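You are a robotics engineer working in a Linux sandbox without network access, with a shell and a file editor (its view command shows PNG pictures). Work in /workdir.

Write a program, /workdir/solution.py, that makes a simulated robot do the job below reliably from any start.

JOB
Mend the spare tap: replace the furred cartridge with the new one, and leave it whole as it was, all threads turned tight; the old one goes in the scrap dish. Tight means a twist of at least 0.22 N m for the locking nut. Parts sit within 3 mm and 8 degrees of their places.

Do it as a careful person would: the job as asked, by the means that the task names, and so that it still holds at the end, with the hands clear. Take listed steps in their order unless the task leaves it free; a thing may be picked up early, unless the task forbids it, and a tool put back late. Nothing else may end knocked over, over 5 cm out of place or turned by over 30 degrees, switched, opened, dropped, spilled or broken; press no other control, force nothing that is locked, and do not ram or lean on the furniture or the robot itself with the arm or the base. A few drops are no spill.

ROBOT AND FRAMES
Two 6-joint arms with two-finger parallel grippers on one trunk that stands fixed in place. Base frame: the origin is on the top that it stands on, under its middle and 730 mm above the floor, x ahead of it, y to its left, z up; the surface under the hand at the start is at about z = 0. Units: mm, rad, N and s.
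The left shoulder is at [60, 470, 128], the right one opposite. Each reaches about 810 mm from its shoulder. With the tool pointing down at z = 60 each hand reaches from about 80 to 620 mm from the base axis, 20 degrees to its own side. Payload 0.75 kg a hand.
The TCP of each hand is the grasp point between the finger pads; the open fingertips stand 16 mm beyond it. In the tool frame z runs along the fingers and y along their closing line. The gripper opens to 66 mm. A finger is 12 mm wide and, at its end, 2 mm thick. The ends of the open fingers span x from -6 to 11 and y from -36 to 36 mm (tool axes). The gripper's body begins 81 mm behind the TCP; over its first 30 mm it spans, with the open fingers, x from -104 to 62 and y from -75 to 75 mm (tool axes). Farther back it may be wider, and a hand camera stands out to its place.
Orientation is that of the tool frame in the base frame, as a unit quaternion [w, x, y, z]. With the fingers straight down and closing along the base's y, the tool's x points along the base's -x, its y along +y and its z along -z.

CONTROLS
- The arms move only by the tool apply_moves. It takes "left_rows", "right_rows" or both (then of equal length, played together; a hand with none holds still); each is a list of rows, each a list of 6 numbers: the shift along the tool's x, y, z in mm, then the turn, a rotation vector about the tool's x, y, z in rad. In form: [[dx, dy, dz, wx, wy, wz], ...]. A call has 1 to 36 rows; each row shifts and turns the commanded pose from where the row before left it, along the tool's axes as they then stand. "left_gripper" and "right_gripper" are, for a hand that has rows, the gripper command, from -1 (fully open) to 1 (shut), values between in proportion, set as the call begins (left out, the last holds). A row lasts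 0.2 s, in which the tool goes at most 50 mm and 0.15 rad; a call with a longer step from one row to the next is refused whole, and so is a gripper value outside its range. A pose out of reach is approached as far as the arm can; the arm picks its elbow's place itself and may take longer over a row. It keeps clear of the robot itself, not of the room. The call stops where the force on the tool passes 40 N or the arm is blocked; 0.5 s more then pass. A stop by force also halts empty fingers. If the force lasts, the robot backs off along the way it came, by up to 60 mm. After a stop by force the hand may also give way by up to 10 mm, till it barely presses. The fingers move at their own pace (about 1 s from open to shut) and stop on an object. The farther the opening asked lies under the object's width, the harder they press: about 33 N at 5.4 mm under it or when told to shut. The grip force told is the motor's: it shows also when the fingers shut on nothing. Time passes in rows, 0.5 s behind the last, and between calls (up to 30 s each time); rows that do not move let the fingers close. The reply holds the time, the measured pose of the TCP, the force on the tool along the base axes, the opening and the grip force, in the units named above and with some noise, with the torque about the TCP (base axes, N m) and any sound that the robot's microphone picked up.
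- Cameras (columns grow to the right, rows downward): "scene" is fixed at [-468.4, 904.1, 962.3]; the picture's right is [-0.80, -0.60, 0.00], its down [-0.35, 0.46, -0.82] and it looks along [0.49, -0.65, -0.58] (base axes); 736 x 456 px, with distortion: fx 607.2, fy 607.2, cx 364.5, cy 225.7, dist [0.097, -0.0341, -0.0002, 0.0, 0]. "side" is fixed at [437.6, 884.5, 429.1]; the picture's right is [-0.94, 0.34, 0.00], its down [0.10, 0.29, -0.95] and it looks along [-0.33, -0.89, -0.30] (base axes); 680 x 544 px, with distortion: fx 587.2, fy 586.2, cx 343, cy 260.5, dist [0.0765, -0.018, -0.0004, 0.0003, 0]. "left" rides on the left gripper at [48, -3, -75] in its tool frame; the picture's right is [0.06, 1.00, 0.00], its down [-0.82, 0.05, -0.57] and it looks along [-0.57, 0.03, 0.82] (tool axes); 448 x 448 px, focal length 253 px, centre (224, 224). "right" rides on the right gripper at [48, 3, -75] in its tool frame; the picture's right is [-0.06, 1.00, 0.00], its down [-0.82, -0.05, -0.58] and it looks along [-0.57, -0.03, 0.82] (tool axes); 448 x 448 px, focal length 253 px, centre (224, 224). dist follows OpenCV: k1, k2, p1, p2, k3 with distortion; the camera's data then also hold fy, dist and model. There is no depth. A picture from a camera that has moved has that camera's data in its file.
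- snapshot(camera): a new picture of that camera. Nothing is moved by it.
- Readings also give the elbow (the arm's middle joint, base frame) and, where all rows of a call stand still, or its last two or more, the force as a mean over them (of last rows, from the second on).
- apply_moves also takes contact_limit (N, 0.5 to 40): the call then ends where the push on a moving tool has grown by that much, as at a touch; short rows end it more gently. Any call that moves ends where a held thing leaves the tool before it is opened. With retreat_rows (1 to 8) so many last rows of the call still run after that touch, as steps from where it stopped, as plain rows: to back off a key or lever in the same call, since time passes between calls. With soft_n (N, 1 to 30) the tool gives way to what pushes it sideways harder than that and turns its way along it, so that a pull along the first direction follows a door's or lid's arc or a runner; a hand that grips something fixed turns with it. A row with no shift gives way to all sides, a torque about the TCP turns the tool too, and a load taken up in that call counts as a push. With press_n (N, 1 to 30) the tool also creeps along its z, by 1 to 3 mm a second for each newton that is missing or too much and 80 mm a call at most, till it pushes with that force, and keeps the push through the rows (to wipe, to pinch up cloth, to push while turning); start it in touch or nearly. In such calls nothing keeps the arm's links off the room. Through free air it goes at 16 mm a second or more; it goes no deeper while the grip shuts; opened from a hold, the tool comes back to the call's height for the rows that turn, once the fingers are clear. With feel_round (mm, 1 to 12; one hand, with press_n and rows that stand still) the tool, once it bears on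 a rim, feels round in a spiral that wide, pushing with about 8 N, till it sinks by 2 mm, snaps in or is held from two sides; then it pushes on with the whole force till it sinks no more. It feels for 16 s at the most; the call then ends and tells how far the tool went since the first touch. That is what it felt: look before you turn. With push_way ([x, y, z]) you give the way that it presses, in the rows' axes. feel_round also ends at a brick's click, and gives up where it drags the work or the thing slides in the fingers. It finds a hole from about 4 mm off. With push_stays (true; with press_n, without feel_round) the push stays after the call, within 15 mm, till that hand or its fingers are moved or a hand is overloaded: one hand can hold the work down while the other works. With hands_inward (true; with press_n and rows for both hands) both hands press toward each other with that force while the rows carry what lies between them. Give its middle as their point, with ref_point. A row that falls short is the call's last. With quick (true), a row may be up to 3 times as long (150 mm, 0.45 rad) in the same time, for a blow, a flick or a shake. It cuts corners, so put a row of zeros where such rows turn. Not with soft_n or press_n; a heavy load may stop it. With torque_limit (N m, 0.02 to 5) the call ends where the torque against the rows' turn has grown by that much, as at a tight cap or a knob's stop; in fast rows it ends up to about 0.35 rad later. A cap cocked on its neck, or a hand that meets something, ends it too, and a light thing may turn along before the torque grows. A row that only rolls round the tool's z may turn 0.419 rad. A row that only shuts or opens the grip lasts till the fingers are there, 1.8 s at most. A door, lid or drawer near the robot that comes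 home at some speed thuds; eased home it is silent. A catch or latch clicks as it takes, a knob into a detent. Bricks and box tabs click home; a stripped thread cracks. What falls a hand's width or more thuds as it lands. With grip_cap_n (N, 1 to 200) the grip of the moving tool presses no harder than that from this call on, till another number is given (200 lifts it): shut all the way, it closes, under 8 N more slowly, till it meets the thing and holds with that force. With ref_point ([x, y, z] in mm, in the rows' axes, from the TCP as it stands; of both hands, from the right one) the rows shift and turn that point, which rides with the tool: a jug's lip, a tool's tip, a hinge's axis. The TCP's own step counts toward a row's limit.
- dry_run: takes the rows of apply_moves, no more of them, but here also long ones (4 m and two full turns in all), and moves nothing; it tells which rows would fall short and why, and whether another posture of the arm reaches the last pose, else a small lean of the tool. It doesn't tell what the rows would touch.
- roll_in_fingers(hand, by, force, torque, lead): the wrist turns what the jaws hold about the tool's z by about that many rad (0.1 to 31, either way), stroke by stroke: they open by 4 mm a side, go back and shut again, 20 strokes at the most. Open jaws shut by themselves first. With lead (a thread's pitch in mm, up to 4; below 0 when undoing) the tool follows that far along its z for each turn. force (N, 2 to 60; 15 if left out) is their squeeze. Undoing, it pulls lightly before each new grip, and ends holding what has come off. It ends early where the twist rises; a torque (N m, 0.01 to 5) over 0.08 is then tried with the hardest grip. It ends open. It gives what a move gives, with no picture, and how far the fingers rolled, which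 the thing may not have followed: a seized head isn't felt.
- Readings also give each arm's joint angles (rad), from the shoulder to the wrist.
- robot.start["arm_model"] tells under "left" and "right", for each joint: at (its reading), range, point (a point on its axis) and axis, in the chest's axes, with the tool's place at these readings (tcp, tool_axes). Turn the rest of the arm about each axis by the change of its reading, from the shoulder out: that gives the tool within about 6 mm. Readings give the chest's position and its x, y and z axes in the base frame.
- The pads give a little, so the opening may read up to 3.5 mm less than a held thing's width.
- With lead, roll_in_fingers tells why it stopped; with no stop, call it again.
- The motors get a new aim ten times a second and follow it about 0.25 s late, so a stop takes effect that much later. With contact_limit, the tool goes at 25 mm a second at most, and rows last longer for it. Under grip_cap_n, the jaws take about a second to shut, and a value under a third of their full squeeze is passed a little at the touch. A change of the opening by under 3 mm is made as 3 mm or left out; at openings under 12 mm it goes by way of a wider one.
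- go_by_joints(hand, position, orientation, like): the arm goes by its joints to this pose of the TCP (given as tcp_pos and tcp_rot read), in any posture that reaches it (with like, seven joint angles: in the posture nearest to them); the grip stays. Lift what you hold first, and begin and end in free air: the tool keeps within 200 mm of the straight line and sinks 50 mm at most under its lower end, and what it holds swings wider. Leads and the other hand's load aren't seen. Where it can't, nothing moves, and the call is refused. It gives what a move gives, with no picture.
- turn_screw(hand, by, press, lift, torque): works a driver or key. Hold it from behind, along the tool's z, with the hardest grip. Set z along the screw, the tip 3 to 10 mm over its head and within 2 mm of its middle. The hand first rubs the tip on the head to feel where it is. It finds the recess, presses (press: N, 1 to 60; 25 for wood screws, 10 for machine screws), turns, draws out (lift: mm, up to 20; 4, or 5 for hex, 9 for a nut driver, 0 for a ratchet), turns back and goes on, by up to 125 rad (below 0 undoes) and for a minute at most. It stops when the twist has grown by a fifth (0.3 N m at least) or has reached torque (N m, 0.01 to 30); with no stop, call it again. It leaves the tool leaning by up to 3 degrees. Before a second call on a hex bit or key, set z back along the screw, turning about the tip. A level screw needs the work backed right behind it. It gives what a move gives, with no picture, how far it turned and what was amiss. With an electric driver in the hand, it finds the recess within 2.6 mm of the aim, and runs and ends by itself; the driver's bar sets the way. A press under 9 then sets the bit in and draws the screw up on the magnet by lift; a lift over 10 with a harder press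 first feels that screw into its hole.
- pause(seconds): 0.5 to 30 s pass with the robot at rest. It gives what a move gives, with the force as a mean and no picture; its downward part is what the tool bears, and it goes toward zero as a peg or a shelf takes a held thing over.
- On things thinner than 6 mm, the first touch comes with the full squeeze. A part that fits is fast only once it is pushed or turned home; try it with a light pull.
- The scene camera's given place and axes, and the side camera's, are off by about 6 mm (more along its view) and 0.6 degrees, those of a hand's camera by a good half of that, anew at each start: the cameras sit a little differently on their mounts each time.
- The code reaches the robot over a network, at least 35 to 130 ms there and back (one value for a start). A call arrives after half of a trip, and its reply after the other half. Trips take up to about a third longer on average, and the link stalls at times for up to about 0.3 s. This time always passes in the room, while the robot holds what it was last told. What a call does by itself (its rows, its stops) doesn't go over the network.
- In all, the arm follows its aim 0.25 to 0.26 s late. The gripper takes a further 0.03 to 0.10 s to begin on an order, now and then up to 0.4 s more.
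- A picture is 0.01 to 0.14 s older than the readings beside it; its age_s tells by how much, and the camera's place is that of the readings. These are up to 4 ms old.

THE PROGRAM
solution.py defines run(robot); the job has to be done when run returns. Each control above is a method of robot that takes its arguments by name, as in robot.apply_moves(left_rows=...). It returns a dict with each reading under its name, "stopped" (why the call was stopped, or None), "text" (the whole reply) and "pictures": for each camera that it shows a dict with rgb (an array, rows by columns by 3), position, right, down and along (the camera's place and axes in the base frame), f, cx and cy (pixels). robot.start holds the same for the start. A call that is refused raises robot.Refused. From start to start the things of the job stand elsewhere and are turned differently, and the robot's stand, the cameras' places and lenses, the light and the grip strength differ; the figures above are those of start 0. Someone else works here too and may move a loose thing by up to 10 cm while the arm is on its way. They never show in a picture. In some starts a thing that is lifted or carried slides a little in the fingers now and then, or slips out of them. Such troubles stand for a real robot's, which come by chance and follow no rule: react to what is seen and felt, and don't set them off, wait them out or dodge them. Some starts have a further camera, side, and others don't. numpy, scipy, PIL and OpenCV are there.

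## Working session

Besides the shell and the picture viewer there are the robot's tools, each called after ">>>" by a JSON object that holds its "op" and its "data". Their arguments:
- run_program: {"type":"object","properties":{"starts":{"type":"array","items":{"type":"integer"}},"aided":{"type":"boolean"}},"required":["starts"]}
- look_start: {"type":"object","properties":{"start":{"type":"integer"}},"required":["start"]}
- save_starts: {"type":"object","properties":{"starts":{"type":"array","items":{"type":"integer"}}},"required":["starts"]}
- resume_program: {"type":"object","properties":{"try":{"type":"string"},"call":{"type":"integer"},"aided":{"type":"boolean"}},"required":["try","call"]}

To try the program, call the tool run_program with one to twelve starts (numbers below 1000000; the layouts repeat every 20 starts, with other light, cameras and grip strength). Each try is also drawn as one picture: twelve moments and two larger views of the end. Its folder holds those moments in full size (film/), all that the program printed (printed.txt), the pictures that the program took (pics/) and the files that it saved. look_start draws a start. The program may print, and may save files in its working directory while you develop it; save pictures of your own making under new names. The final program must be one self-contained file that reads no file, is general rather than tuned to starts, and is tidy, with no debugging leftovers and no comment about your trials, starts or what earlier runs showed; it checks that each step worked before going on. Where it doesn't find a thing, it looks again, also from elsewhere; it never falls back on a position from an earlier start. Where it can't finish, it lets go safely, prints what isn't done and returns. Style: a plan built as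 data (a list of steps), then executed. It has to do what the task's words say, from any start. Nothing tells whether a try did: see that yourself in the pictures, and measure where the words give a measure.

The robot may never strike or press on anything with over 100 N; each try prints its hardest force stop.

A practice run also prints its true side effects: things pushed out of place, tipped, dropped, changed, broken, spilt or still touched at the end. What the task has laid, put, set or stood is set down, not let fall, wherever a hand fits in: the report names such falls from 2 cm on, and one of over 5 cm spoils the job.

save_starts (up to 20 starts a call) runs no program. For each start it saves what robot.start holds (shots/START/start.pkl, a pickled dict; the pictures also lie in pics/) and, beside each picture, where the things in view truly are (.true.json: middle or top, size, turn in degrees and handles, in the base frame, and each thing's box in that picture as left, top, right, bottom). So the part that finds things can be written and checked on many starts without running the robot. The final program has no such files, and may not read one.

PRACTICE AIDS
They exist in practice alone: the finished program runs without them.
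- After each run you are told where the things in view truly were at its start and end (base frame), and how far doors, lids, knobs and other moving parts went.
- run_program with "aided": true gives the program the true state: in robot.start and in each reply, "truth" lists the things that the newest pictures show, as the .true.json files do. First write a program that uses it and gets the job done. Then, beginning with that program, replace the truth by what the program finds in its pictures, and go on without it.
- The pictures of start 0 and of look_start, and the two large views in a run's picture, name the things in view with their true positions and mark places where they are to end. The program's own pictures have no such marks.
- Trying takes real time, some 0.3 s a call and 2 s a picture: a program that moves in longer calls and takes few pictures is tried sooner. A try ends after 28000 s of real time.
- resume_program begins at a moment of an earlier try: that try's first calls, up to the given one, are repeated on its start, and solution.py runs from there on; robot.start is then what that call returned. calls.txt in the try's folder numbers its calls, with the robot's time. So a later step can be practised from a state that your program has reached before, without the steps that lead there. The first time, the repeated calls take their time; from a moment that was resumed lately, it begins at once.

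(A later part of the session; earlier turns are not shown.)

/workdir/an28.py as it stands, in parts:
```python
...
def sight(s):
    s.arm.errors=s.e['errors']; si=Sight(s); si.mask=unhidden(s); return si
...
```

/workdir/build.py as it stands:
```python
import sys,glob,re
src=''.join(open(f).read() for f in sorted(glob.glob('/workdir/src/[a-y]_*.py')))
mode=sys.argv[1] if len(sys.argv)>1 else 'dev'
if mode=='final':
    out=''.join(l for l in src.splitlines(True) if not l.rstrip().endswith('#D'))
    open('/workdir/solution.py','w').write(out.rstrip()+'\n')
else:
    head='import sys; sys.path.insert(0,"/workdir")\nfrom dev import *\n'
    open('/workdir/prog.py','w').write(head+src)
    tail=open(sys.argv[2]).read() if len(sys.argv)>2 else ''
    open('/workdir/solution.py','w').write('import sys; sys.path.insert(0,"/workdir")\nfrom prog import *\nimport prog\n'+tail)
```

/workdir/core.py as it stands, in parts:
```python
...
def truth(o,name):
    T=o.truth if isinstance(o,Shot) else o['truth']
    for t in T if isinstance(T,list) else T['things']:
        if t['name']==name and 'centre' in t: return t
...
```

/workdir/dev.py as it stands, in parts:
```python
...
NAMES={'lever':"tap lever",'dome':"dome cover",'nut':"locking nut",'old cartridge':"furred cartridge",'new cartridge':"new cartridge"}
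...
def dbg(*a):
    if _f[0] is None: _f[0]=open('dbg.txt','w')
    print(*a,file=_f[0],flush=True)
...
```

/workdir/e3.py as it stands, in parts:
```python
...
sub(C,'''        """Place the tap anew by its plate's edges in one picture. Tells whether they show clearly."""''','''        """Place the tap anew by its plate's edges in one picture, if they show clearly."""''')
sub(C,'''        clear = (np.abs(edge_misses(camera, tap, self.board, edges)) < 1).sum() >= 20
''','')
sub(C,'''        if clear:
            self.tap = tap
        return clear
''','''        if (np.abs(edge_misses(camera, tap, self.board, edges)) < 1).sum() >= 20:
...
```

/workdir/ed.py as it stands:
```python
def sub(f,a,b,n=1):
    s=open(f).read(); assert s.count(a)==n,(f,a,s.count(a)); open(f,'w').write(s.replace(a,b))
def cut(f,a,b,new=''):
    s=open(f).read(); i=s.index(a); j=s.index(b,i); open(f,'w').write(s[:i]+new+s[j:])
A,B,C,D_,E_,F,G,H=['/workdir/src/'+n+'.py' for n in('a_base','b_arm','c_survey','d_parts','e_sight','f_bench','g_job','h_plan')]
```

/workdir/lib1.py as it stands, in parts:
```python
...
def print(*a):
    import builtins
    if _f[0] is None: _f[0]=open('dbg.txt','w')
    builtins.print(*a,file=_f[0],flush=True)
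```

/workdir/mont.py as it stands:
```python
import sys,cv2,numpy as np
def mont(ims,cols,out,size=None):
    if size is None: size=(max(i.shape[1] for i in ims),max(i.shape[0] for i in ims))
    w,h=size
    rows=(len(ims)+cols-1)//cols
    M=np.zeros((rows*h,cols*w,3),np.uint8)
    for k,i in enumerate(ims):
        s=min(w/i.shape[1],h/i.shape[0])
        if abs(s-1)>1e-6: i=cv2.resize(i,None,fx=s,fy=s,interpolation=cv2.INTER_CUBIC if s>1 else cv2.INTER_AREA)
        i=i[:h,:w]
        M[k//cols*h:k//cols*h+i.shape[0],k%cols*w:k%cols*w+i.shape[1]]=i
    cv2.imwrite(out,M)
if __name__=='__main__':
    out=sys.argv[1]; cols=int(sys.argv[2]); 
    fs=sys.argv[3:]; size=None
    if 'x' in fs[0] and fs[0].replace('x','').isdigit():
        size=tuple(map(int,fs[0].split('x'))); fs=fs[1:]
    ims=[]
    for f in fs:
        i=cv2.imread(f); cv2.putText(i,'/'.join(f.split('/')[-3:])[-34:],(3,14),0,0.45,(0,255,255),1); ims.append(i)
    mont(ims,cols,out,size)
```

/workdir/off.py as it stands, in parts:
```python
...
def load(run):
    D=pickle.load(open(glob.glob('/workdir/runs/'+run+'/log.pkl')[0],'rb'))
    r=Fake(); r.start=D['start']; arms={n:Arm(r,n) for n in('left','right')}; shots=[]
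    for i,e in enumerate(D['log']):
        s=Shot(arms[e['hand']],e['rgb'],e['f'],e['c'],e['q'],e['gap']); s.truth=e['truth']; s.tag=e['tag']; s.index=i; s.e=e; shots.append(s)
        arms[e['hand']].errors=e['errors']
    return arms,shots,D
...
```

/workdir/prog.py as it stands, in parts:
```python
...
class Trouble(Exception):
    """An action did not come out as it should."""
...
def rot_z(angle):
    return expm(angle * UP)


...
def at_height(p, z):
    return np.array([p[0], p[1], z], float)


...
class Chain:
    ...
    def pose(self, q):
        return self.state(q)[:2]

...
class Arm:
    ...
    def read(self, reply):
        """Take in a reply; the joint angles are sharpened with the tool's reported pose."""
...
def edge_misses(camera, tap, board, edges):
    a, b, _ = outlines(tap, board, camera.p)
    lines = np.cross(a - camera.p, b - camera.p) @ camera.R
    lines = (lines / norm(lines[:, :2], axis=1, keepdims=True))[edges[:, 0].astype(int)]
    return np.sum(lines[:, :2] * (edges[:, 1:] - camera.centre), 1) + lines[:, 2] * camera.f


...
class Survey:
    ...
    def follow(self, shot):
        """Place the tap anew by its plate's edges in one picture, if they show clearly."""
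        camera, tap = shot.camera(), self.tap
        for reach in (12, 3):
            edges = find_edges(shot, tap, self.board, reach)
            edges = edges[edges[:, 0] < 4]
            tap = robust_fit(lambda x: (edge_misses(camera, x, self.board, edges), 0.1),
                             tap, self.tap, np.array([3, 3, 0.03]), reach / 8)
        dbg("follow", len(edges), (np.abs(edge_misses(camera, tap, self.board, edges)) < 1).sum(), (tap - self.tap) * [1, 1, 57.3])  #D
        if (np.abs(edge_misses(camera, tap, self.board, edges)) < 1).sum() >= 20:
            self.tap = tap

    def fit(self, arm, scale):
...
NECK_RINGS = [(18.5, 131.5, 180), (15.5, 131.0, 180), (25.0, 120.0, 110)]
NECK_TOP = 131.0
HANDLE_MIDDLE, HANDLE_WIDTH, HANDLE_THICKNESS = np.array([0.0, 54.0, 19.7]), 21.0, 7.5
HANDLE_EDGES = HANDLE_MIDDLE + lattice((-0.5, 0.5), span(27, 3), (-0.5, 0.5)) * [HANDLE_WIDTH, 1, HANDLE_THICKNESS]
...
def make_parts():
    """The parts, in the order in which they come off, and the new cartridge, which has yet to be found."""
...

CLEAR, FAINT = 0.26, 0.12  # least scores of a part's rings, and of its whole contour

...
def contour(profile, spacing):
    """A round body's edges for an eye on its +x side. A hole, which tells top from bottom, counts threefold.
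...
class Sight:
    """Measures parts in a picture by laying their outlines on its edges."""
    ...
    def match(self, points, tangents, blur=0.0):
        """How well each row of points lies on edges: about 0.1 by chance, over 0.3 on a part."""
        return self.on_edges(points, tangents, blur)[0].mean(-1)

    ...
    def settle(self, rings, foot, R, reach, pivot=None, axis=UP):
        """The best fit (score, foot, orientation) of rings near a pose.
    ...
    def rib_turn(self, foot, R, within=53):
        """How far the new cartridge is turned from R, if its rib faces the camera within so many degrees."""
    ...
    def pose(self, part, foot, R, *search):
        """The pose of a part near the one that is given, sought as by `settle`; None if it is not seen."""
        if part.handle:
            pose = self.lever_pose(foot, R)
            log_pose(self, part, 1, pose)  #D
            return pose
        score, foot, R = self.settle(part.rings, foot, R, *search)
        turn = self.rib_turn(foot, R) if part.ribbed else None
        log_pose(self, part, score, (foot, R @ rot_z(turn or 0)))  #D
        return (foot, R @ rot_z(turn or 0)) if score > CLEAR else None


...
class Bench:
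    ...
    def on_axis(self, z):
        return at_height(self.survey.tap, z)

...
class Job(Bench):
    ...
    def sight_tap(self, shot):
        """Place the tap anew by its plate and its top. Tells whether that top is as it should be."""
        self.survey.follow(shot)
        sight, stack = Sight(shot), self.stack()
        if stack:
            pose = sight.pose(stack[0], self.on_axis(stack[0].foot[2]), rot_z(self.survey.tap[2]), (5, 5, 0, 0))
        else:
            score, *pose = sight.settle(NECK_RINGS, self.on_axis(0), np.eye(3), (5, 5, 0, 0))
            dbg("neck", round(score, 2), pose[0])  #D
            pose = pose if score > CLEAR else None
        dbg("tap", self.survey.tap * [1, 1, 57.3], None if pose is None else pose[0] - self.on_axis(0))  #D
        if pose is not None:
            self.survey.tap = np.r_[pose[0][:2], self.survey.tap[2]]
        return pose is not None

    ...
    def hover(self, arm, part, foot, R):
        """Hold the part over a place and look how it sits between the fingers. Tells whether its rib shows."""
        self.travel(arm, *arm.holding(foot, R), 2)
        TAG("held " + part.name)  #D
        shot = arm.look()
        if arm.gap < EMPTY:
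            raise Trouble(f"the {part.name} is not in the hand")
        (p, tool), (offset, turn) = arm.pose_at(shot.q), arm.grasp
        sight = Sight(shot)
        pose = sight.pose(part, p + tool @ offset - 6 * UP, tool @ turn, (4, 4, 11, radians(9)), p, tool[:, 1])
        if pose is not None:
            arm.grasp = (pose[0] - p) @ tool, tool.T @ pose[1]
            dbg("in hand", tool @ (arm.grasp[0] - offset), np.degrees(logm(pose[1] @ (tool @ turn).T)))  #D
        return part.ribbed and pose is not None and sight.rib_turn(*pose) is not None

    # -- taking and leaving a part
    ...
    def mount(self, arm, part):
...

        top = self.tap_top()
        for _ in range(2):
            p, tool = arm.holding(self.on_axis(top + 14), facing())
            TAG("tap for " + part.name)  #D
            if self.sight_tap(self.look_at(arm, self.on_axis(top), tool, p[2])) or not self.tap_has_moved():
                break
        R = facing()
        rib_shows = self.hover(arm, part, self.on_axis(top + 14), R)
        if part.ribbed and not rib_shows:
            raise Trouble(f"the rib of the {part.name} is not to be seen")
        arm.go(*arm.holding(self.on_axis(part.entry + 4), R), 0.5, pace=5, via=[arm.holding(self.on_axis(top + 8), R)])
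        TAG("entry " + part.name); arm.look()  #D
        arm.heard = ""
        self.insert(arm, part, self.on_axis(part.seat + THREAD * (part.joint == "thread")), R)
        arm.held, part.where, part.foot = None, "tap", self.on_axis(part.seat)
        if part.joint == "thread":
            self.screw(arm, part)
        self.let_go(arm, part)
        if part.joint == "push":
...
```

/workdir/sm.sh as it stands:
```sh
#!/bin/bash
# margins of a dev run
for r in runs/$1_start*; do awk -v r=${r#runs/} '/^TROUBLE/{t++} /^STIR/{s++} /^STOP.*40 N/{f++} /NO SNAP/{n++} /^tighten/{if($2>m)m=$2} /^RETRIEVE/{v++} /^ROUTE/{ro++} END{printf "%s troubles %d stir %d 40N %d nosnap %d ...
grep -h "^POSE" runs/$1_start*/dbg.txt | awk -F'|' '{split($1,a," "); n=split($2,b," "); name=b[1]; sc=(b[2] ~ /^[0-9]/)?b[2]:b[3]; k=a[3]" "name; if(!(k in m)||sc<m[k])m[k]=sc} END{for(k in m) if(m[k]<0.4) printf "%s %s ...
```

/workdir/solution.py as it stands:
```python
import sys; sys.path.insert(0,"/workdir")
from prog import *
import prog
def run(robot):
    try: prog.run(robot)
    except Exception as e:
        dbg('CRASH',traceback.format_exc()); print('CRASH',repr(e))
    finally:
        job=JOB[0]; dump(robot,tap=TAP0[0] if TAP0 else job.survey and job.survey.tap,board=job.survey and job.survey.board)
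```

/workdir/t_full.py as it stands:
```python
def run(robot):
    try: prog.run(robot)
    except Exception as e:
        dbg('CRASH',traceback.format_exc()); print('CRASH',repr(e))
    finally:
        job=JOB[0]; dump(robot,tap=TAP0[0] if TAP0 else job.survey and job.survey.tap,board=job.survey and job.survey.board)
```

View /workdir/v/a.png

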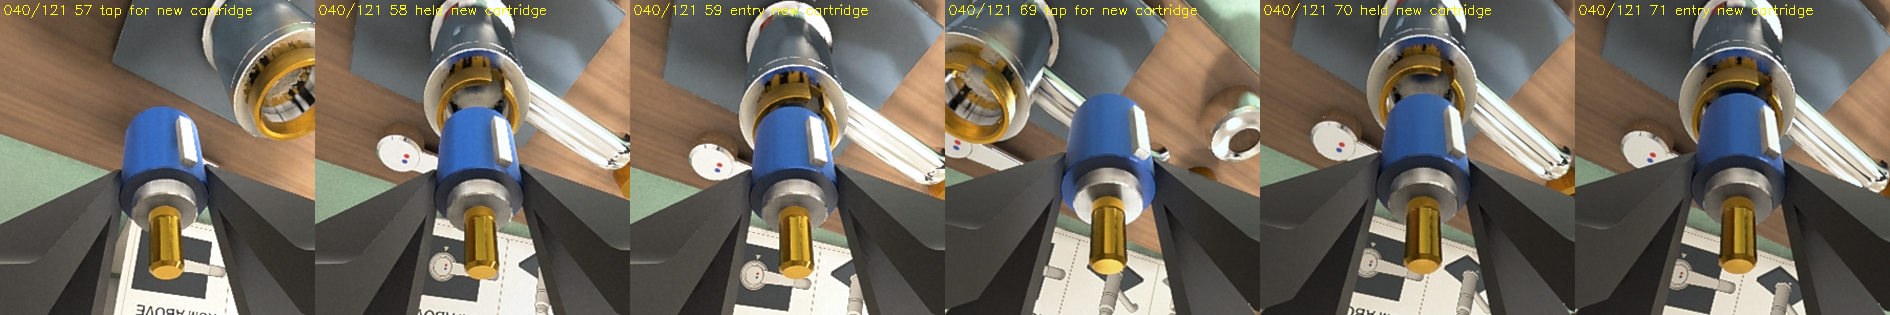

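```bash
cd /workdir && cat > an46.py <<'E'
from off import *
import re
np.set_printoptions(precision=2)
P=make_parts(); res={}
vec=lambda s: np.array([float(x) for x in s.split()])
for run in sorted(glob.glob('runs/03[189]_*')+glob.glob('runs/040_*')):
    arms,shots,D=load(run[5:]); lines=open(run+'/dbg.txt').read().split('\n'); tapnow=None; T={}
    for k,l in enumerate(lines):
        m=re.match(r'tap \[([^\]]*)\] (\[([^\]]*)\])?',l)
        if m: tapnow=vec(m[1]); tapnow[:2]+=vec(m[3])[:2] if m[3] else 0; tapnow[2]/=57.3
        m=re.match(r'POSE (\d+) held (new cartridge|nut|dome) \| .*? [\d.]+ \[([^\]]*)\]',l)
        if not m or tapnow is None: continue
        s=shots[int(m[1])]; name=m[2]; foot=vec(m[3]); s.arm.errors=s.e['errors']
        t=s.truth.get(dev.NAMES[name])
        for x in shots[:s.index+1]: T.update(x.truth)
        if t is None or norm(foot[:2]-tapnow[:2])>12: continue
        true=np.array(t['centre'][:2])-(np.array(T['tap body']['centre'][:2])-[0,26])+[.8*('cart' in name),0]
        if t['tilt']>2: continue
        si=Sight(s); row=[foot[:2]-tapnow[:2]-true]
        for rings in ([(18.5,131.5,80),(15.5,131.0,60),(25.0,120.0,100)],[(25.0,120.0,70)]):
            sc,f,_=si.settle(rings,at_height(tapnow,0),np.eye(3),(5,5,0,0)); row+= [foot[:2]-f[:2]-true,[sc,0]]
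        res.setdefault(name,[]).append(row)
        if '121' in run: print(run,name,np.array(row).ravel())
for n,r in res.items():
    r=np.array(r); print(n,len(r))
    for lab,e in (('side',r[:,0]),('hover',r[:,1]),('hover shoulder',r[:,3]),('mean',(r[:,0]+r[:,1])/2)): print('  ',lab,'mean',e.mean(0),'sd',e.std(0),'max',np.sort(norm(e,axis=1))[-3:])
    print('   scores',r[:,2,0].min(),r[:,4,0].min())
E
python3 an46.py
```

```text
runs/040_start121 new cartridge [2.5  3.1  1.17 0.46 0.4  0.   2.19 0.97 0.54 0.  ]
runs/040_start121 new cartridge [1.1  0.2  0.36 0.57 0.39 0.   1.4  1.   0.59 0.  ]
runs/040_start121 nut [-0.3   0.3  -0.19  0.52  0.5   0.   -0.05  0.3   0.58  0.  ]
runs/040_start121 dome [ 0.8   0.2   1.54  0.43  0.31  0.    1.71 -0.83  0.44  0.  ]
new cartridge 49
   side mean [1.   0.58] sd [0.82 0.75] max [2.55 3.22 3.98]
   hover mean [0.83 0.2 ] sd [0.79 0.48] max [2.12 2.24 2.29]
   hover shoulder mean [0.89 0.21] sd [1.64 1.21] max [4.84 5.48 6.11]
   mean mean [0.91 0.39] sd [0.72 0.53] max [2.25 2.56 2.61]
   scores 0.33085216736599077 0.3306193374887123
nut 46
   side mean [-0.29  0.44] sd [0.61 0.63] max [1.62 1.96 2.18]
   hover mean [-0.55  0.61] sd [0.55 0.79] max [2.71 3.46 3.46]
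   hover shoulder mean [-0.72  0.16] sd [1.83 2.3 ] max [6.31 6.67 7.61]
   mean mean [-0.42  0.53] sd [0.51 0.63] max [2.17 2.33 2.45]
   scores 0.3789284978980433 0.2907413344546828
dome 48
   side mean [0.14 0.44] sd [0.5  0.54] max [1.49 1.53 1.93]
   hover mean [-0.81  0.4 ] sd [2.44 1.52] max [6.22 7.42 9.02]
   hover shoulder mean [0.39 0.49] sd [1.16 1.03] max [2.64 5.35 5.75]
   mean mean [-0.33  0.42] sd [1.29 0.89] max [3.35 3.82 4.77]
   scores 0.14577704807908634 0.29582592628960996
```

```bash
cd /workdir && python3 - <<'E'
from ed import *
sub(D_,'NECK_TOP = 131.0\n','NEAR_NECK = [(18.5, 131.5, 80), (15.5, 131.0, 60), (25.0, 120.0, 100)]  # what a cartridge over it leaves in view\nNECK_TOP = 131.0\n')
sub(G,'''"""Hold the part over a place and look how it sits between the fingers. Tells whether its rib shows."""''','''"""Hold the part over a place and look how it sits between the fingers. Gives that sight, and its pose."""''')
sub(G,'''        return part.ribbed and pose is not None and sight.rib_turn(*pose) is not None
''','''        return sight, pose
''')
sub(G,'''        rib_shows = self.hover(arm, part, self.on_axis(top + 14), R)
        if part.ribbed and not rib_shows:
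            raise Trouble(f"the rib of the {part.name} is not to be seen")
''','''        sight, pose = self.hover(arm, part, self.on_axis(top + 14), R)
        if part.ribbed:
            if pose is None or sight.rib_turn(*pose) is None:
                raise Trouble(f"the rib of the {part.name} is not to be seen")
            score, neck, _ = sight.settle(NEAR_NECK, self.on_axis(0), np.eye(3), (5, 5, 0, 0))
            dbg("near neck", round(score, 2), neck - self.on_axis(0))  #D
            if score > CLEAR:
                self.survey.tap = (self.survey.tap + at_height(neck, self.survey.tap[2])) / 2
''')
E
grep -E "^(POSE).*held (new|old|dome)" runs/0{38,39,40}_*/dbg.txt | awk -F'|' '{split($2,b," "); sc=(b[2] ~ /^[0-9]/)?b[2]:b[3]; print b[1],sc}' | sort -k1,1 -k2,2n | awk '{a[$1]=a[$1]" "$2} END{for(k in a) print k, substr(a[k],1,90)}'
```

```text
new  0.27 0.28 0.28 0.31 0.31 0.31 0.31 0.31 0.31 0.32 0.32 0.32 0.32 0.32 0.32 0.32 0.32 0.32
old  0.27 0.28 0.28 0.28 0.28 0.29 0.29 0.29 0.29 0.30 0.30 0.30 0.31 0.31 0.31 0.31 0.32 0.32
dome  0.29 0.29 0.29 0.31 0.31 0.31 0.31 0.31 0.31 0.32 0.32 0.32 0.32 0.33 0.33 0.33 0.33 0.33
```

```bash
cd /workdir && grep -E "^POSE" runs/0{29,30,31,33,34,35,36,37,38,39,40}_*/dbg.txt | awk -F'|' '{split($2,b," "); sc=(b[2] ~ /^[0-9]/)?b[2]:b[3]; if(sc<0.275 && sc>0.1) print}' | sed 's/runs\///; s/\/dbg.txt:POSE//; s/\[[^]]*\] err/err/' | cut -c1-150
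```

```text
029_start40 35 offered dome | dome 0.26 err [ 2.1 18.4 37.8] yaw 178.5 tilt 86.5/94
029_start40 36 held dome | dome 0.20 err [-0.3 -0.4  9.1] yaw -171.9 tilt 2.4/176
029_start40 37 left dome | dome 0.26 err [ 4.7 -1.8  0. ] yaw -172.0 tilt 0.0/180
029_start40 58 held dome | dome 0.24 err [-0.1  0.4  5.8] yaw -170.9 tilt 2.5/179
038_start88 56 held new cartridge | new cartridge 0.27 err [0.4 0.3 2.5] yaw -2.5 tilt 1.4/0
039_start110 31 held old cartridge | old cartridge 0.27 err [-0.9  0.7 -1. ] yaw 0.2 tilt 0.9/1
```

```bash
cd /workdir && python3 - <<'E'
from ed import *
sub(E_,'''        return (foot, R @ rot_z(turn or 0)) if score > CLEAR else None''','''        least = CLEAR_IN_HAND if self.shot.arm.held is part else CLEAR
        return (foot, R @ rot_z(turn or 0)) if score > least else None''')
sub(E_,'''CLEAR, FAINT = 0.26, 0.12  # least scores of a part's rings, and of its whole contour''','''# Least scores of a part's rings, of those rings half hidden by the fingers, and of its whole contour.
CLEAR, CLEAR_IN_HAND, FAINT = 0.26, 0.2, 0.12''')
E
python3 build.py final && awk 'length>120{print FILENAME": "FNR": "length}' solution.py; python3 build.py dev t_full.py
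```

```text
(no output)
```

>>> {"op": "run_program", "data": {"starts": [133,134,135,136,137,138,139,140,141,142,143,144], "aided": true}}

```text
start 133: the program ran to its end; ended at 779 s after 386 calls; force stops 0; side effects: none; picture: runs/041_start133/film.png
truly, at the start (base frame, mm): new cartridge middle [180.0, -90.0, 46.0], turned -110.0 degrees; dome cover middle [145.0, 45.0, 140.0], turned -90.0 degrees; tap lever middle [145.0, 79.0, 173.0], turned -90.0 degrees; scrap dish top [145.0, -175.0, 19.0], turned -90.0 degrees; tap body middle [145.0, 71.0, 73.0], turned -90.0 degrees; spare tap leaflet middle [461.0, 219.0, 133.0], turned -95.0 degrees; tap board middle [195.0, 55.0, 8.0], turned -90.0 degrees; scrap dish middle [145.0, -175.0, 26.0], turned -90.0 degrees
truly, at the end (base frame, mm): dome cover middle [145.0, 45.0, 140.0], turned -90.0 degrees; tap lever middle [145.0, 79.0, 173.0], turned -91.0 degrees; furred cartridge middle [143.0, -172.0, 50.0], turned -61.0 degrees; scrap dish top [145.0, -175.0, 19.0], turned -90.0 degrees; spare tap leaflet middle [461.0, 219.0, 133.0], turned -95.0 degrees; scrap dish middle [145.0, -175.0, 26.0], turned -90.0 degrees; tap body middle [145.0, 71.0, 73.0], turned -90.0 degrees
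Trying to put the old cartridge in the scrap dish: stopped in row 4 (right hand): the held thing left the tool; the commanded pose is now the measured one.
Trying to press the lever on: stopped in row 8 (left hand): the held thing left the tool; the commanded pose is now the measured one.
The tap is mended.

start 134: the program ran to its end; ended at 621 s after 313 calls; force stops 0; side effects: none; picture: runs/041_start134/film.png
truly, at the start (base frame, mm): new cartridge middle [148.0, -91.0, 46.0], turned -5.0 degrees; dome cover middle [145.0, 45.0, 140.0], turned -90.0 degrees; tap lever middle [145.0, 79.0, 173.0], turned -90.0 degrees; scrap dish top [145.0, -175.0, 19.0], turned -90.0 degrees; tap body middle [145.0, 71.0, 73.0], turned -90.0 degrees; scrap dish middle [145.0, -175.0, 26.0], turned -90.0 degrees; tap board middle [195.0, 55.0, 8.0], turned -90.0 degrees; spare tap leaflet middle [449.0, 353.0, 133.0], turned -93.0 degrees
truly, at the end (base frame, mm): new cartridge middle [143.0, 45.0, 142.0], turned -90.0 degrees; dome cover middle [145.0, 45.0, 140.0], turned -90.0 degrees; tap lever middle [145.0, 78.0, 173.0], turned -90.0 degrees; furred cartridge middle [146.0, -174.0, 50.0], turned -90.0 degrees; scrap dish top [145.0, -175.0, 19.0], turned -90.0 degrees; spare tap leaflet middle [449.0, 353.0, 133.0], turned -93.0 degrees; scrap dish middle [145.0, -175.0, 26.0], turned -90.0 degrees
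The tap is mended.

start 135: the program ran to its end; ended at 606 s after 306 calls; force stops 0; side effects: none; picture: runs/041_start135/film.png
truly, at the start (base frame, mm): new cartridge middle [315.0, -86.0, 46.0], turned -66.0 degrees; dome cover middle [245.0, 45.0, 140.0], turned -90.0 degrees; tap lever middle [245.0, 79.0, 173.0], turned -90.0 degrees; scrap dish top [245.0, -175.0, 19.0], turned -90.0 degrees; tap body middle [245.0, 71.0, 73.0], turned -90.0 degrees; scrap dish middle [245.0, -175.0, 26.0], turned -90.0 degrees; tap board middle [295.0, 55.0, 8.0], turned -90.0 degrees; spare tap leaflet middle [572.0, 299.0, 133.0], turned -91.0 degrees
truly, at the end (base frame, mm): new cartridge middle [243.0, 45.0, 142.0], turned -95.0 degrees; dome cover middle [245.0, 45.0, 140.0], turned -90.0 degrees; tap lever middle [245.0, 79.0, 173.0], turned -90.0 degrees; furred cartridge middle [247.0, -179.0, 50.0], turned -121.0 degrees; scrap dish top [245.0, -175.0, 19.0], turned -90.0 degrees; spare tap leaflet middle [572.0, 299.0, 133.0], turned -91.0 degrees; scrap dish middle [245.0, -175.0, 26.0], turned -90.0 degrees; tap body middle [245.0, 71.0, 73.0], turned -90.0 degrees; tap board middle [295.0, 55.0, 8.0], turned -90.0 degrees
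The tap is mended.

start 136: the program ran to its end; ended at 627 s after 312 calls; force stops 0; side effects: none; picture: runs/041_start136/film.png
truly, at the start (base frame, mm): new cartridge middle [166.0, -85.0, 46.0], turned 41.0 degrees; dome cover middle [145.0, 45.0, 140.0], turned -90.0 degrees; tap lever middle [145.0, 79.0, 173.0], turned -90.0 degrees; scrap dish top [145.0, -175.0, 19.0], turned -90.0 degrees; tap body middle [145.0, 71.0, 73.0], turned -90.0 degrees; scrap dish middle [145.0, -175.0, 26.0], turned -90.0 degrees; tap board middle [195.0, 55.0, 8.0], turned -90.0 degrees; spare tap leaflet middle [441.0, 295.0, 133.0], turned -92.0 degrees
truly, at the end (base frame, mm): new cartridge middle [143.0, 45.0, 142.0], turned -89.0 degrees; dome cover middle [145.0, 45.0, 140.0], turned -90.0 degrees; tap lever middle [145.0, 79.0, 173.0], turned -90.0 degrees; furred cartridge middle [145.0, -178.0, 50.0], turned -60.0 degrees; scrap dish top [145.0, -175.0, 19.0], turned -90.0 degrees; spare tap leaflet middle [441.0, 295.0, 133.0], turned -92.0 degrees; scrap dish middle [145.0, -175.0, 26.0], turned -90.0 degrees
The tap is mended.

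start 137: the program ran to its end; ended at 628 s after 309 calls; force stops 0; side effects: none; picture: runs/041_start137/film.png
truly, at the start (base frame, mm): new cartridge middle [124.0, -80.0, 46.0], turned -90.0 degrees; dome cover middle [145.0, 45.0, 140.0], turned -90.0 degrees; tap lever middle [145.0, 79.0, 173.0], turned -90.0 degrees; scrap dish top [145.0, -175.0, 19.0], turned -90.0 degrees; tap body middle [145.0, 71.0, 73.0], turned -90.0 degrees; spare tap leaflet middle [437.0, 230.0, 133.0], turned -89.0 degrees; scrap dish middle [145.0, -175.0, 26.0], turned -90.0 degrees; tap board middle [195.0, 55.0, 8.0], turned -90.0 degrees
truly, at the end (base frame, mm): new cartridge middle [144.0, 45.0, 142.0], turned -89.0 degrees; dome cover middle [145.0, 45.0, 140.0], turned -90.0 degrees; tap lever middle [145.0, 78.0, 173.0], turned -90.0 degrees; furred cartridge middle [149.0, -176.0, 50.0], turned -120.0 degrees; scrap dish top [145.0, -175.0, 19.0], turned -90.0 degrees; spare tap leaflet middle [437.0, 230.0, 133.0], turned -89.0 degrees; scrap dish middle [145.0, -175.0, 26.0], turned -90.0 degrees; tap body middle [145.0, 71.0, 73.0], turned -90.0 degrees
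The tap is mended.

start 138: the program ran to its end; ended at 632 s after 312 calls; force stops 0; side effects: none; picture: runs/041_start138/film.png
truly, at the start (base frame, mm): new cartridge middle [199.0, -88.0, 46.0], turned 44.0 degrees; dome cover middle [145.0, 45.0, 140.0], turned -90.0 degrees; tap lever middle [145.0, 79.0, 173.0], turned -90.0 degrees; scrap dish top [145.0, -175.0, 19.0], turned -90.0 degrees; tap body middle [145.0, 71.0, 73.0], turned -90.0 degrees; tap board middle [195.0, 55.0, 8.0], turned -90.0 degrees; scrap dish middle [145.0, -175.0, 26.0], turned -90.0 degrees; spare tap leaflet middle [451.0, 304.0, 133.0], turned -89.0 degrees
truly, at the end (base frame, mm): dome cover middle [145.0, 45.0, 140.0], turned -90.0 degrees; tap lever middle [145.0, 79.0, 173.0], turned -90.0 degrees; furred cartridge middle [148.0, -178.0, 50.0], turned -120.0 degrees; scrap dish top [145.0, -175.0, 19.0], turned -90.0 degrees; spare tap leaflet middle [451.0, 304.0, 133.0], turned -89.0 degrees; scrap dish middle [145.0, -175.0, 26.0], turned -90.0 degrees; tap body middle [145.0, 71.0, 73.0], turned -90.0 degrees
The tap is mended.

start 139: the program ran to its end; ended at 639 s after 317 calls; force stops 0; side effects: none; picture: runs/041_start139/film.png
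truly, at the start (base frame, mm): new cartridge middle [158.0, -158.0, 46.0], turned 0.0 degrees; dome cover middle [195.0, -55.0, 140.0], turned -90.0 degrees; tap lever middle [195.0, -21.0, 173.0], turned -90.0 degrees; scrap dish top [195.0, -275.0, 19.0], turned -90.0 degrees; scrap dish middle [195.0, -275.0, 26.0], turned -90.0 degrees; tap body middle [195.0, -29.0, 73.0], turned -90.0 degrees; tap board middle [245.0, -45.0, 8.0], turned -90.0 degrees; spare tap leaflet middle [510.0, 174.0, 133.0], turned -94.0 degrees
truly, at the end (base frame, mm): new cartridge middle [194.0, -55.0, 142.0], turned -92.0 degrees; dome cover middle [195.0, -55.0, 140.0], turned -90.0 degrees; tap lever middle [195.0, -22.0, 173.0], turned -90.0 degrees; furred cartridge middle [196.0, -278.0, 50.0], turned 180.0 degrees; scrap dish top [195.0, -275.0, 19.0], turned -90.0 degrees; scrap dish middle [195.0, -275.0, 26.0], turned -90.0 degrees; spare tap leaflet middle [510.0, 174.0, 133.0], turned -94.0 degrees; tap body middle [195.0, -29.0, 73.0], turned -90.0 degrees
The tap is mended.

start 140: the program ran to its end; ended at 589 s after 294 calls; force stops 0; side effects: none; picture: runs/041_start140/film.png
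truly, at the start (base frame, mm): new cartridge middle [201.0, -84.0, 46.0], turned -8.0 degrees; dome cover middle [145.0, 45.0, 140.0], turned -90.0 degrees; tap lever middle [145.0, 79.0, 173.0], turned -90.0 degrees; scrap dish top [110.0, -175.0, 19.0], turned -8.0 degrees; tap body middle [145.0, 71.0, 73.0], turned -90.0 degrees; spare tap leaflet middle [462.0, 233.0, 133.0], turned -92.0 degrees; tap board middle [195.0, 55.0, 8.0], turned -90.0 degrees; scrap dish middle [110.0, -175.0, 26.0], turned -8.0 degrees
truly, at the end (base frame, mm): dome cover middle [145.0, 45.0, 140.0], turned -90.0 degrees; tap lever middle [145.0, 79.0, 173.0], turned -90.0 degrees; furred cartridge middle [111.0, -175.0, 50.0], turned -90.0 degrees; scrap dish top [110.0, -175.0, 19.0], turned -8.0 degrees; spare tap leaflet middle [462.0, 233.0, 133.0], turned -92.0 degrees; scrap dish middle [110.0, -175.0, 26.0], turned -8.0 degrees
The tap is mended.

start 141: the program ran to its end; ended at 612 s after 305 calls; force stops 0; side effects: none; picture: runs/041_start141/film.png
truly, at the start (base frame, mm): new cartridge middle [318.0, -114.0, 46.0], turned 57.0 degrees; dome cover middle [245.0, 45.0, 140.0], turned -90.0 degrees; tap lever middle [245.0, 79.0, 173.0], turned -90.0 degrees; scrap dish top [189.0, -161.0, 19.0], turned -99.0 degrees; tap body middle [245.0, 71.0, 73.0], turned -90.0 degrees; scrap dish middle [189.0, -161.0, 26.0], turned -99.0 degrees; tap board middle [295.0, 55.0, 8.0], turned -90.0 degrees; spare tap leaflet middle [551.0, 275.0, 133.0], turned -85.0 degrees
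truly, at the end (base frame, mm): new cartridge middle [244.0, 45.0, 142.0], turned -89.0 degrees; dome cover middle [245.0, 45.0, 140.0], turned -90.0 degrees; tap lever middle [245.0, 78.0, 173.0], turned -90.0 degrees; furred cartridge middle [191.0, -168.0, 50.0], turned -91.0 degrees; scrap dish top [189.0, -161.0, 19.0], turned -99.0 degrees; spare tap leaflet middle [551.0, 275.0, 133.0], turned -85.0 degrees; scrap dish middle [189.0, -161.0, 26.0], turned -99.0 degrees; tap body middle [245.0, 71.0, 73.0], turned -90.0 degrees
The tap is mended.

start 142: the program ran to its end; ended at 832 s after 389 calls; force stops 0; side effects: none; picture: runs/041_start142/film.png
truly, at the start (base frame, mm): new cartridge middle [121.0, -97.0, 46.0], turned 93.0 degrees; dome cover middle [145.0, 45.0, 140.0], turned -90.0 degrees; tap lever middle [145.0, 79.0, 173.0], turned -90.0 degrees; scrap dish top [145.0, -175.0, 19.0], turned -90.0 degrees; tap body middle [145.0, 71.0, 73.0], turned -90.0 degrees; tap board middle [195.0, 55.0, 8.0], turned -90.0 degrees; scrap dish middle [145.0, -175.0, 26.0], turned -90.0 degrees; spare tap leaflet middle [439.0, 322.0, 133.0], turned -89.0 degrees
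truly, at the end (base frame, mm): new cartridge middle [145.0, 46.0, 142.0], turned -86.0 degrees; dome cover middle [146.0, 46.0, 140.0], turned -89.0 degrees; tap lever middle [145.0, 80.0, 173.0], turned -89.0 degrees; furred cartridge middle [145.0, -176.0, 50.0], turned -91.0 degrees; scrap dish top [145.0, -175.0, 19.0], turned -90.0 degrees; spare tap leaflet middle [439.0, 322.0, 133.0], turned -89.0 degrees; scrap dish middle [145.0, -175.0, 26.0], turned -90.0 degrees
Trying to screw the locking nut on tight: the nut does not run down its thread.
Trying to screw the locking nut on tight: stopped in row 5 (left hand): the held thing left the tool; the commanded pose is now the measured one.
The tap is mended.

start 143: the program ran to its end; ended at 621 s after 317 calls; force stops 0; side effects: none; picture: runs/041_start143/film.png
truly, at the start (base frame, mm): new cartridge middle [311.0, -83.0, 46.0], turned 63.0 degrees; dome cover middle [245.0, 45.0, 140.0], turned -90.0 degrees; tap lever middle [245.0, 79.0, 173.0], turned -90.0 degrees; scrap dish top [202.0, -163.0, 19.0], turned 88.0 degrees; tap body middle [245.0, 71.0, 73.0], turned -90.0 degrees; scrap dish middle [202.0, -163.0, 26.0], turned 88.0 degrees; tap board middle [295.0, 55.0, 8.0], turned -90.0 degrees; spare tap leaflet middle [533.0, 327.0, 133.0], turned -90.0 degrees
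truly, at the end (base frame, mm): new cartridge middle [244.0, 45.0, 142.0], turned -88.0 degrees; dome cover middle [245.0, 45.0, 140.0], turned -90.0 degrees; tap lever middle [245.0, 79.0, 173.0], turned -90.0 degrees; furred cartridge middle [203.0, -165.0, 50.0], turned -61.0 degrees; scrap dish top [202.0, -163.0, 19.0], turned 88.0 degrees; spare tap leaflet middle [533.0, 327.0, 133.0], turned -90.0 degrees; scrap dish middle [202.0, -163.0, 26.0], turned 88.0 degrees; tap body middle [245.0, 71.0, 73.0], turned -90.0 degrees
The tap is mended.

start 144: the program ran to its end; ended at 592 s after 292 calls; force stops 0; side effects: none; picture: runs/041_start144/film.png
truly, at the start (base frame, mm): new cartridge middle [124.0, -80.0, 46.0], turned -90.0 degrees; dome cover middle [145.0, 45.0, 140.0], turned -90.0 degrees; tap lever middle [145.0, 79.0, 173.0], turned -90.0 degrees; scrap dish top [145.0, -175.0, 19.0], turned -90.0 degrees; tap body middle [145.0, 71.0, 73.0], turned -90.0 degrees; spare tap leaflet middle [467.0, 207.0, 133.0], turned -92.0 degrees; scrap dish middle [145.0, -175.0, 26.0], turned -90.0 degrees; tap board middle [195.0, 55.0, 8.0], turned -90.0 degrees
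truly, at the end (base frame, mm): new cartridge middle [143.0, 45.0, 142.0], turned -89.0 degrees; dome cover middle [145.0, 45.0, 140.0], turned -90.0 degrees; tap lever middle [145.0, 78.0, 173.0], turned -90.0 degrees; furred cartridge middle [144.0, -176.0, 50.0], turned -60.0 degrees; scrap dish top [145.0, -175.0, 19.0], turned -90.0 degrees; spare tap leaflet middle [467.0, 207.0, 133.0], turned -92.0 degrees; scrap dish middle [145.0, -175.0, 26.0], turned -90.0 degrees; tap body middle [145.0, 71.0, 73.0], turned -90.0 degrees
The tap is mended.
```

```bash
cd /workdir && ./sm.sh 041 | grep -v "troubles 0 stir 0"; grep -h "near neck" runs/041_*/dbg.txt | tr '\n' ';' | sed 's/near neck//g'; echo; awk '/^===== screw/{c++} c==1||c==2' runs/041_start142/dbg.txt | grep -E "^(=====|POSE|in hand|short|STIR|TROUBLE|tap|stroke|bear|shut|lower|   heard|FOUND|ROUTE)" | cut -c1-125 | head -48
```

```text
041_start133 troubles 2 stir 0 40N 0 nosnap 0 twist 0.51 retrieve 0 routes 10
041_start142 troubles 2 stir 0 40N 0 nosnap 0 twist 0.46 retrieve 0 routes 10
held new 0.29; held nut 0.36; held dome 0.31; above nut 0.39; held old 0.28; above dome 0.39; tap dome 0.30; 
 0.4 [ 0.6 -0.7  0. ]; 0.42 [-0.7  0.3  0. ]; 0.38 [0.7 1.7 0. ]; 0.43 [0.8 1.3 0. ]; 0.39 [-1.   0.1  0. ]; 0.39 [0.9 0.6 0. ]; 0.32 [0.5 0.3 0. ]; 0.37 [0.4 0.3 0. ]; 0.4 [0.3 1.2 0. ]; 0.46 [0.5 0.9 0. ]; 0.41 [0.9 0.8 0. ]; 0.42 [0.5 1.1 0. ];
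===== screw the locking nut on tight 190
ROUTE nut board -> tap left [-0.  0.] [138.1  42.  123. ] -0.9193523888133485
POSE 44 above nut | nut 0.62 [178.2 261.2  15. ] err [ 0.4 -0.5  0. ] yaw -112.0 tilt 0.0/0
shut 43.8 p [178.4 261.2  38. ] F [ 1.6 -1.8 -0.4]
POSE 45 tap for nut | new cartridge 0.52 [137.7  42.1 111. ] err [-0.1 -0.2  0. ] yaw -0.9 tilt 0.0/0
tap [138.3  42.2  -0.9] [ -0.6  -0.1 111. ]
POSE 46 held nut | nut 0.41 [139.3  42.2 188.6] err [ 0.2 -0.1  1.6] yaw -112.7 tilt 1.0/1
in hand [0.2 0.3 1.5] [ 0.7 -0.1  0. ]
lower 22 [ 0.5 -1.2  2. ] [-1.   1.2 -2.9]
lower 17 [-0.1 -1.5  0.5] [-1.2  7.3 -5. ]
lower 11 [ 0.5 -1.8  1.9] [-0.2  0.5 -2. ]
lower 6 [ 0.6 -1.8  1. ] [ 0.3  0.2 -1.8]
lower 0 [ 0.3 -2.7  4.6] [ 0.9 -9.3  8.4]
short 2.6
bear 0 at [137.8  39.5 152.3] F [-0.7  7.7 -5.7] gap 43.8
bear -1.5 at [137.9  39.3 152.6] F [-1.7  2.5  3.8] gap 43.8
stroke [133.4  40.  152.9] 43.8 -0.02 True 85.74779916829125
bear 0 at [133.3  38.8 155.2] F [-1.8  7.6 -3.7] gap 43.8
TROUBLE the nut does not run down its thread [('bring', 1311), ('mount', 1715), ('screw', 1800)] 217
bear 0 at [133.6  38.2 155.9] F [-1.6  8.3 -5. ] gap 43.8
===== screw the locking nut on tight 222
ROUTE nut tap -> tap left [-0.  0.] [137.7  42.1 123. ] -0.9178160098732433
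POSE 48 above nut | nut 0.40 [140.   35.2 123. ] err [ 2.1 -3.1 -2. ] yaw -126.0 tilt 0.0/8
tap [138.2  42.1  -0.9] [  1.9  -6.9 123. ]
shut 43.9 p [140.4  35.2 147.3] F [-0.6 -0.4  0.6]
stroke [138.6  35.5 148.5] 43.8 -0.03
shut 43.9 p [140.7  35.6 149. ] F [ 1.8 -7.1  5.1]
stroke [138.8  36.2 150.4] 43.8 -0.04
shut 42.4 p [142.1  35.2 150. ] F [ 0.6  2.7 -0.2]
TROUBLE stopped in row 5 (left hand): the held thing left the tool; the commanded pose is now the measured one [('bring', 130
bear 0 at [171.8  43.1 153.4] F [ 2.   1.5 -2.6] gap 0.0
```

```bash
cd /workdir && awk '/^===== screw/{c++} c==2||c==3' runs/041_start142/dbg.txt | grep -vE "^(follow|ease|rectangle)" | cut -c1-135 | sed -n '5,36p'; python3 - <<'E'
import pickle,cv2
from mont import mont
D=pickle.load(open('runs/041_start142/log.pkl','rb'))['log']; ims=[]
for i in list(range(46,50))+[53,54,55]:
    e=D[i]; im=cv2.resize(e['rgb'][20:320,74:374,::-1].copy(),None,fx=.9,fy=.9); cv2.putText(im,f"{i} {e['tag']}",(3,14),0,0.45,(0,255,255),1); ims.append(im)
    t=e['truth'].get('locking nut'); print(i,t and (t['centre'],t['yaw'],t['tilt']))
mont(ims,7,'v/a.png')
E
```

```text
tap [138.2  42.1  -0.9] [  1.9  -6.9 123. ]
l t 508.2 lee 25 to [140.   35.2 146.5] e [-0.1 -0.6 -0.7] [-0.  -0.1  0. ] F [-0.6  1.9 -2.2] gap 63.8
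shut 43.9 p [140.4  35.2 147.3] F [-0.6 -0.4  0.6]
stroke [138.6  35.5 148.5] 43.8 -0.03
shut 43.9 p [140.7  35.6 149. ] F [ 1.8 -7.1  5.1]
stroke [138.8  36.2 150.4] 43.8 -0.04
shut 42.4 p [142.1  35.2 150. ] F [ 0.6  2.7 -0.2]
STOP stopped in row 5 (left hand): the held thing left the tool; the commanded pose is now the measured one 537.2
TROUBLE stopped in row 5 (left hand): the held thing left the tool; the commanded pose is now the measured one [('bring', 1309), ('pick
bear 0 at [171.8  43.1 153.4] F [ 2.   1.5 -2.6] gap 0.0
l t 542.1 lee 25 to [166.7  41.8 193.3] e [4.1 0.5 0.3] [-0.1 -0.4  0.5] F [-1.2  8.3 -6.2] gap 64.4
l t 544.1 lee 25 to [162.6  41.3 203. ] e [ 1.3  0.7 -0.8] [ 0.2 -0.3  0.3] F [ 0.6 -5.9  3. ] gap 64.4
===== screw the locking nut on tight 243
ROUTE nut tap -> tap left [-0.  0.] [140.   35.2 123. ] -0.9362219377115881
l t 552.6 lee 25 to [140.   35.2 180. ] e [3.5 0.9 0. ] [ 0.2 -0.5  0.3] F [ 0.9 -6.9  2.5] gap 64.4
l t 554.0 lee 20 to [140.   35.2 180. ] e [-0.1  0.2  0.2] [ 0.1 -0.   0.2] F [ 0.9 -1.8  0.1] gap 64.4
POSE 49 above nut | nut 0.39 [141.2  44.2 123. ] err [ 2.1  0.9 -4. ] yaw -31.7 tilt 0.0/0
tap [138.8  43.2   0.3] [  2.4   0.9 123. ]
l t 557.0 lee 25 to [141.2  44.2 146.5] e [ 1.3 -0.3  1. ] [ 0.1 -0.3  0. ] F [ 0.4 -2.8 -0.4] gap 64.4
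l t 558.5 lee 20 to [141.2  44.2 146.5] e [ 0.9 -0.1 -0.5] [-0.  -0.2  0.1] F [-0.5  5.9 -4.8] gap 64.4
l t 560.0 lee 15 to [141.2  44.2 146.5] e [ 0.9 -0.1 -0.6] [-0.  -0.2  0.1] F [-1.3  5.7 -5.2] gap 64.4
l t 561.4 lee 12 to [141.2  44.2 146.5] e [ 0.4  0.3 -0.8] [ 0.1 -0.   0.1] F [ 0.3  1.8 -1.8] gap 64.4
shut 43.8 p [139.   42.8 147.6] F [-0.5  0.3  1.1]
stroke [138.8  42.9 147.8] 43.8 -0.01
shut 43.8 p [139.1  43.5 148.1] F [-0.9  0.1  0.6]
stroke [138.9  43.4 148.2] 43.8 -0.04
shut 44.1 p [139.3  43.4 148.6] F [-1.3 -2.5  1.7]
stroke [138.9  43.3 148.7] 44.1 0.04
l t 601.2 lee 25 to [141.2  44.2 150.5] e [ 0.4  0.5 -1.3] [0.1 0.  0.2] F [ 0.7 -3.6  1.4] gap 64.1
shut 44.5 p [139.4  43.1 151.9] F [-1.4  0.5  0.2]
stroke [139.   43.1 152.1] 44.5 0.02
pull 6.866340995196936 [ 0.3 -8.8  1.7]
46 ([146.0, 45.0, 201.0], 104.0, 1)
47 ([145.0, 45.0, 166.0], 104.0, 0)
48 ([145.0, 41.0, 143.0], 36.0, 8)
49 ([146.0, 46.0, 141.0], -57.0, 0)
53 ([146.0, 46.0, 137.0], 105.0, 0)
54 None
55 ([146.0, 46.0, 137.0], 105.0, 0)
```

View /workdir/v/a.png

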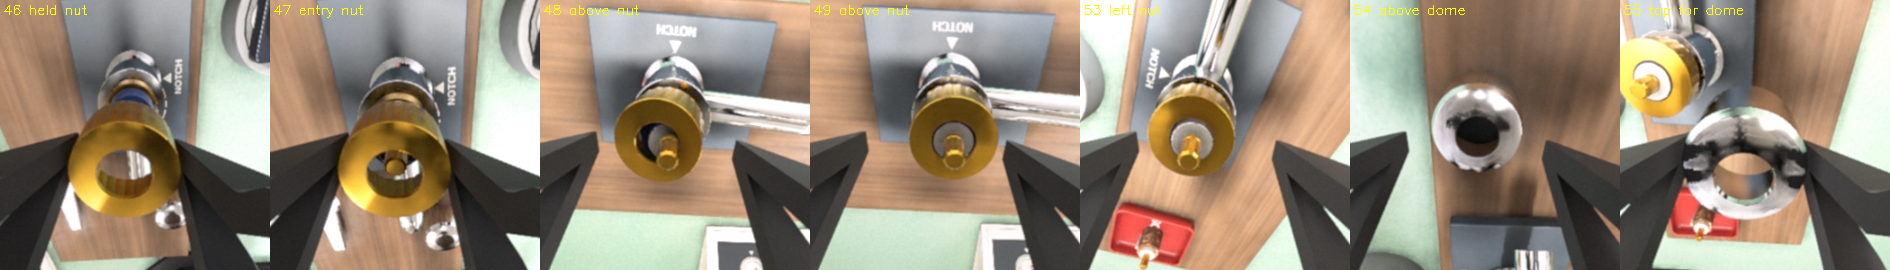

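```bash
cd /workdir && python3 - <<'E'
import glob,re,numpy as np
r=[]
for f in glob.glob('runs/03[189]_*/dbg.txt')+glob.glob('runs/04*/dbg.txt'):
    fo=None
    for l in open(f):
        m=re.match(r'follow (\d+) (\d+)',l)
        if m: fo=int(m[2])
        m=re.match(r'tap \[[^\]]*\] \[([^\]]*)\]',l)
        if m: v=[float(x) for x in m[1].split()]; r.append((np.hypot(v[0],v[1]),fo,f[5:17]))
d=np.array([x[0] for x in r]); fo=np.array([x[1] for x in r])
print(len(r),np.percentile(d,[50,90,99]),(fo<20).sum()); print([(round(a,1),b,c) for a,b,c in sorted(r)[-10:]])
E
```

```text
496 [0.56568542 1.11803399 1.80277564] 35
[(np.float64(1.6), 76, '039_start116'), (np.float64(1.6), 75, '038_start103'), (np.float64(1.6), 67, '039_start112'), (np.float64(1.6), 57, '031_start77/'), (np.float64(1.8), 84, '039_start120'), (np.float64(1.8), 72, '038_start102'), (np.float64(1.9), 58, '040_start121'), (np.float64(2.0), 58, '041_start136'), (np.float64(2.6), 121, '041_start142'), (np.float64(7.2), 121, '041_start142')]
```

```bash
cd /workdir && python3 - <<'E'
from ed import *
sub(C,'''        """Place the tap anew by its plate's edges in one picture, if they show clearly."""''','''        """Place the tap anew by its plate's edges in one picture. Tells whether they showed clearly enough."""''')
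sub(C,'''        if (np.abs(edge_misses(camera, tap, self.board, edges)) < 1).sum() >= 20:
            self.tap = tap
''','''        clear = (np.abs(edge_misses(camera, tap, self.board, edges)) < 1).sum() >= 20
        if clear:
            self.tap = tap
        return clear
''')
sub(G,'''        self.survey.follow(shot)
        sight, stack = Sight(shot), self.stack()
''','''        leeway = 3.5 if self.survey.follow(shot) else np.inf  # a top that lies farther off the plate's axis is cocked
        sight, stack = Sight(shot), self.stack()
''')
sub(G,'''        if pose is not None:
            self.survey.tap = np.r_[pose[0][:2], self.survey.tap[2]]
''','''        if pose is not None and norm((pose[0] - self.survey.tap)[:2]) < leeway:
            self.survey.tap = at_height(pose[0], self.survey.tap[2])
''')
E
python3 build.py final && awk 'length>120{print FILENAME": "FNR": "length}' solution.py; python3 build.py dev t_full.py
```

```text
(no output)
```

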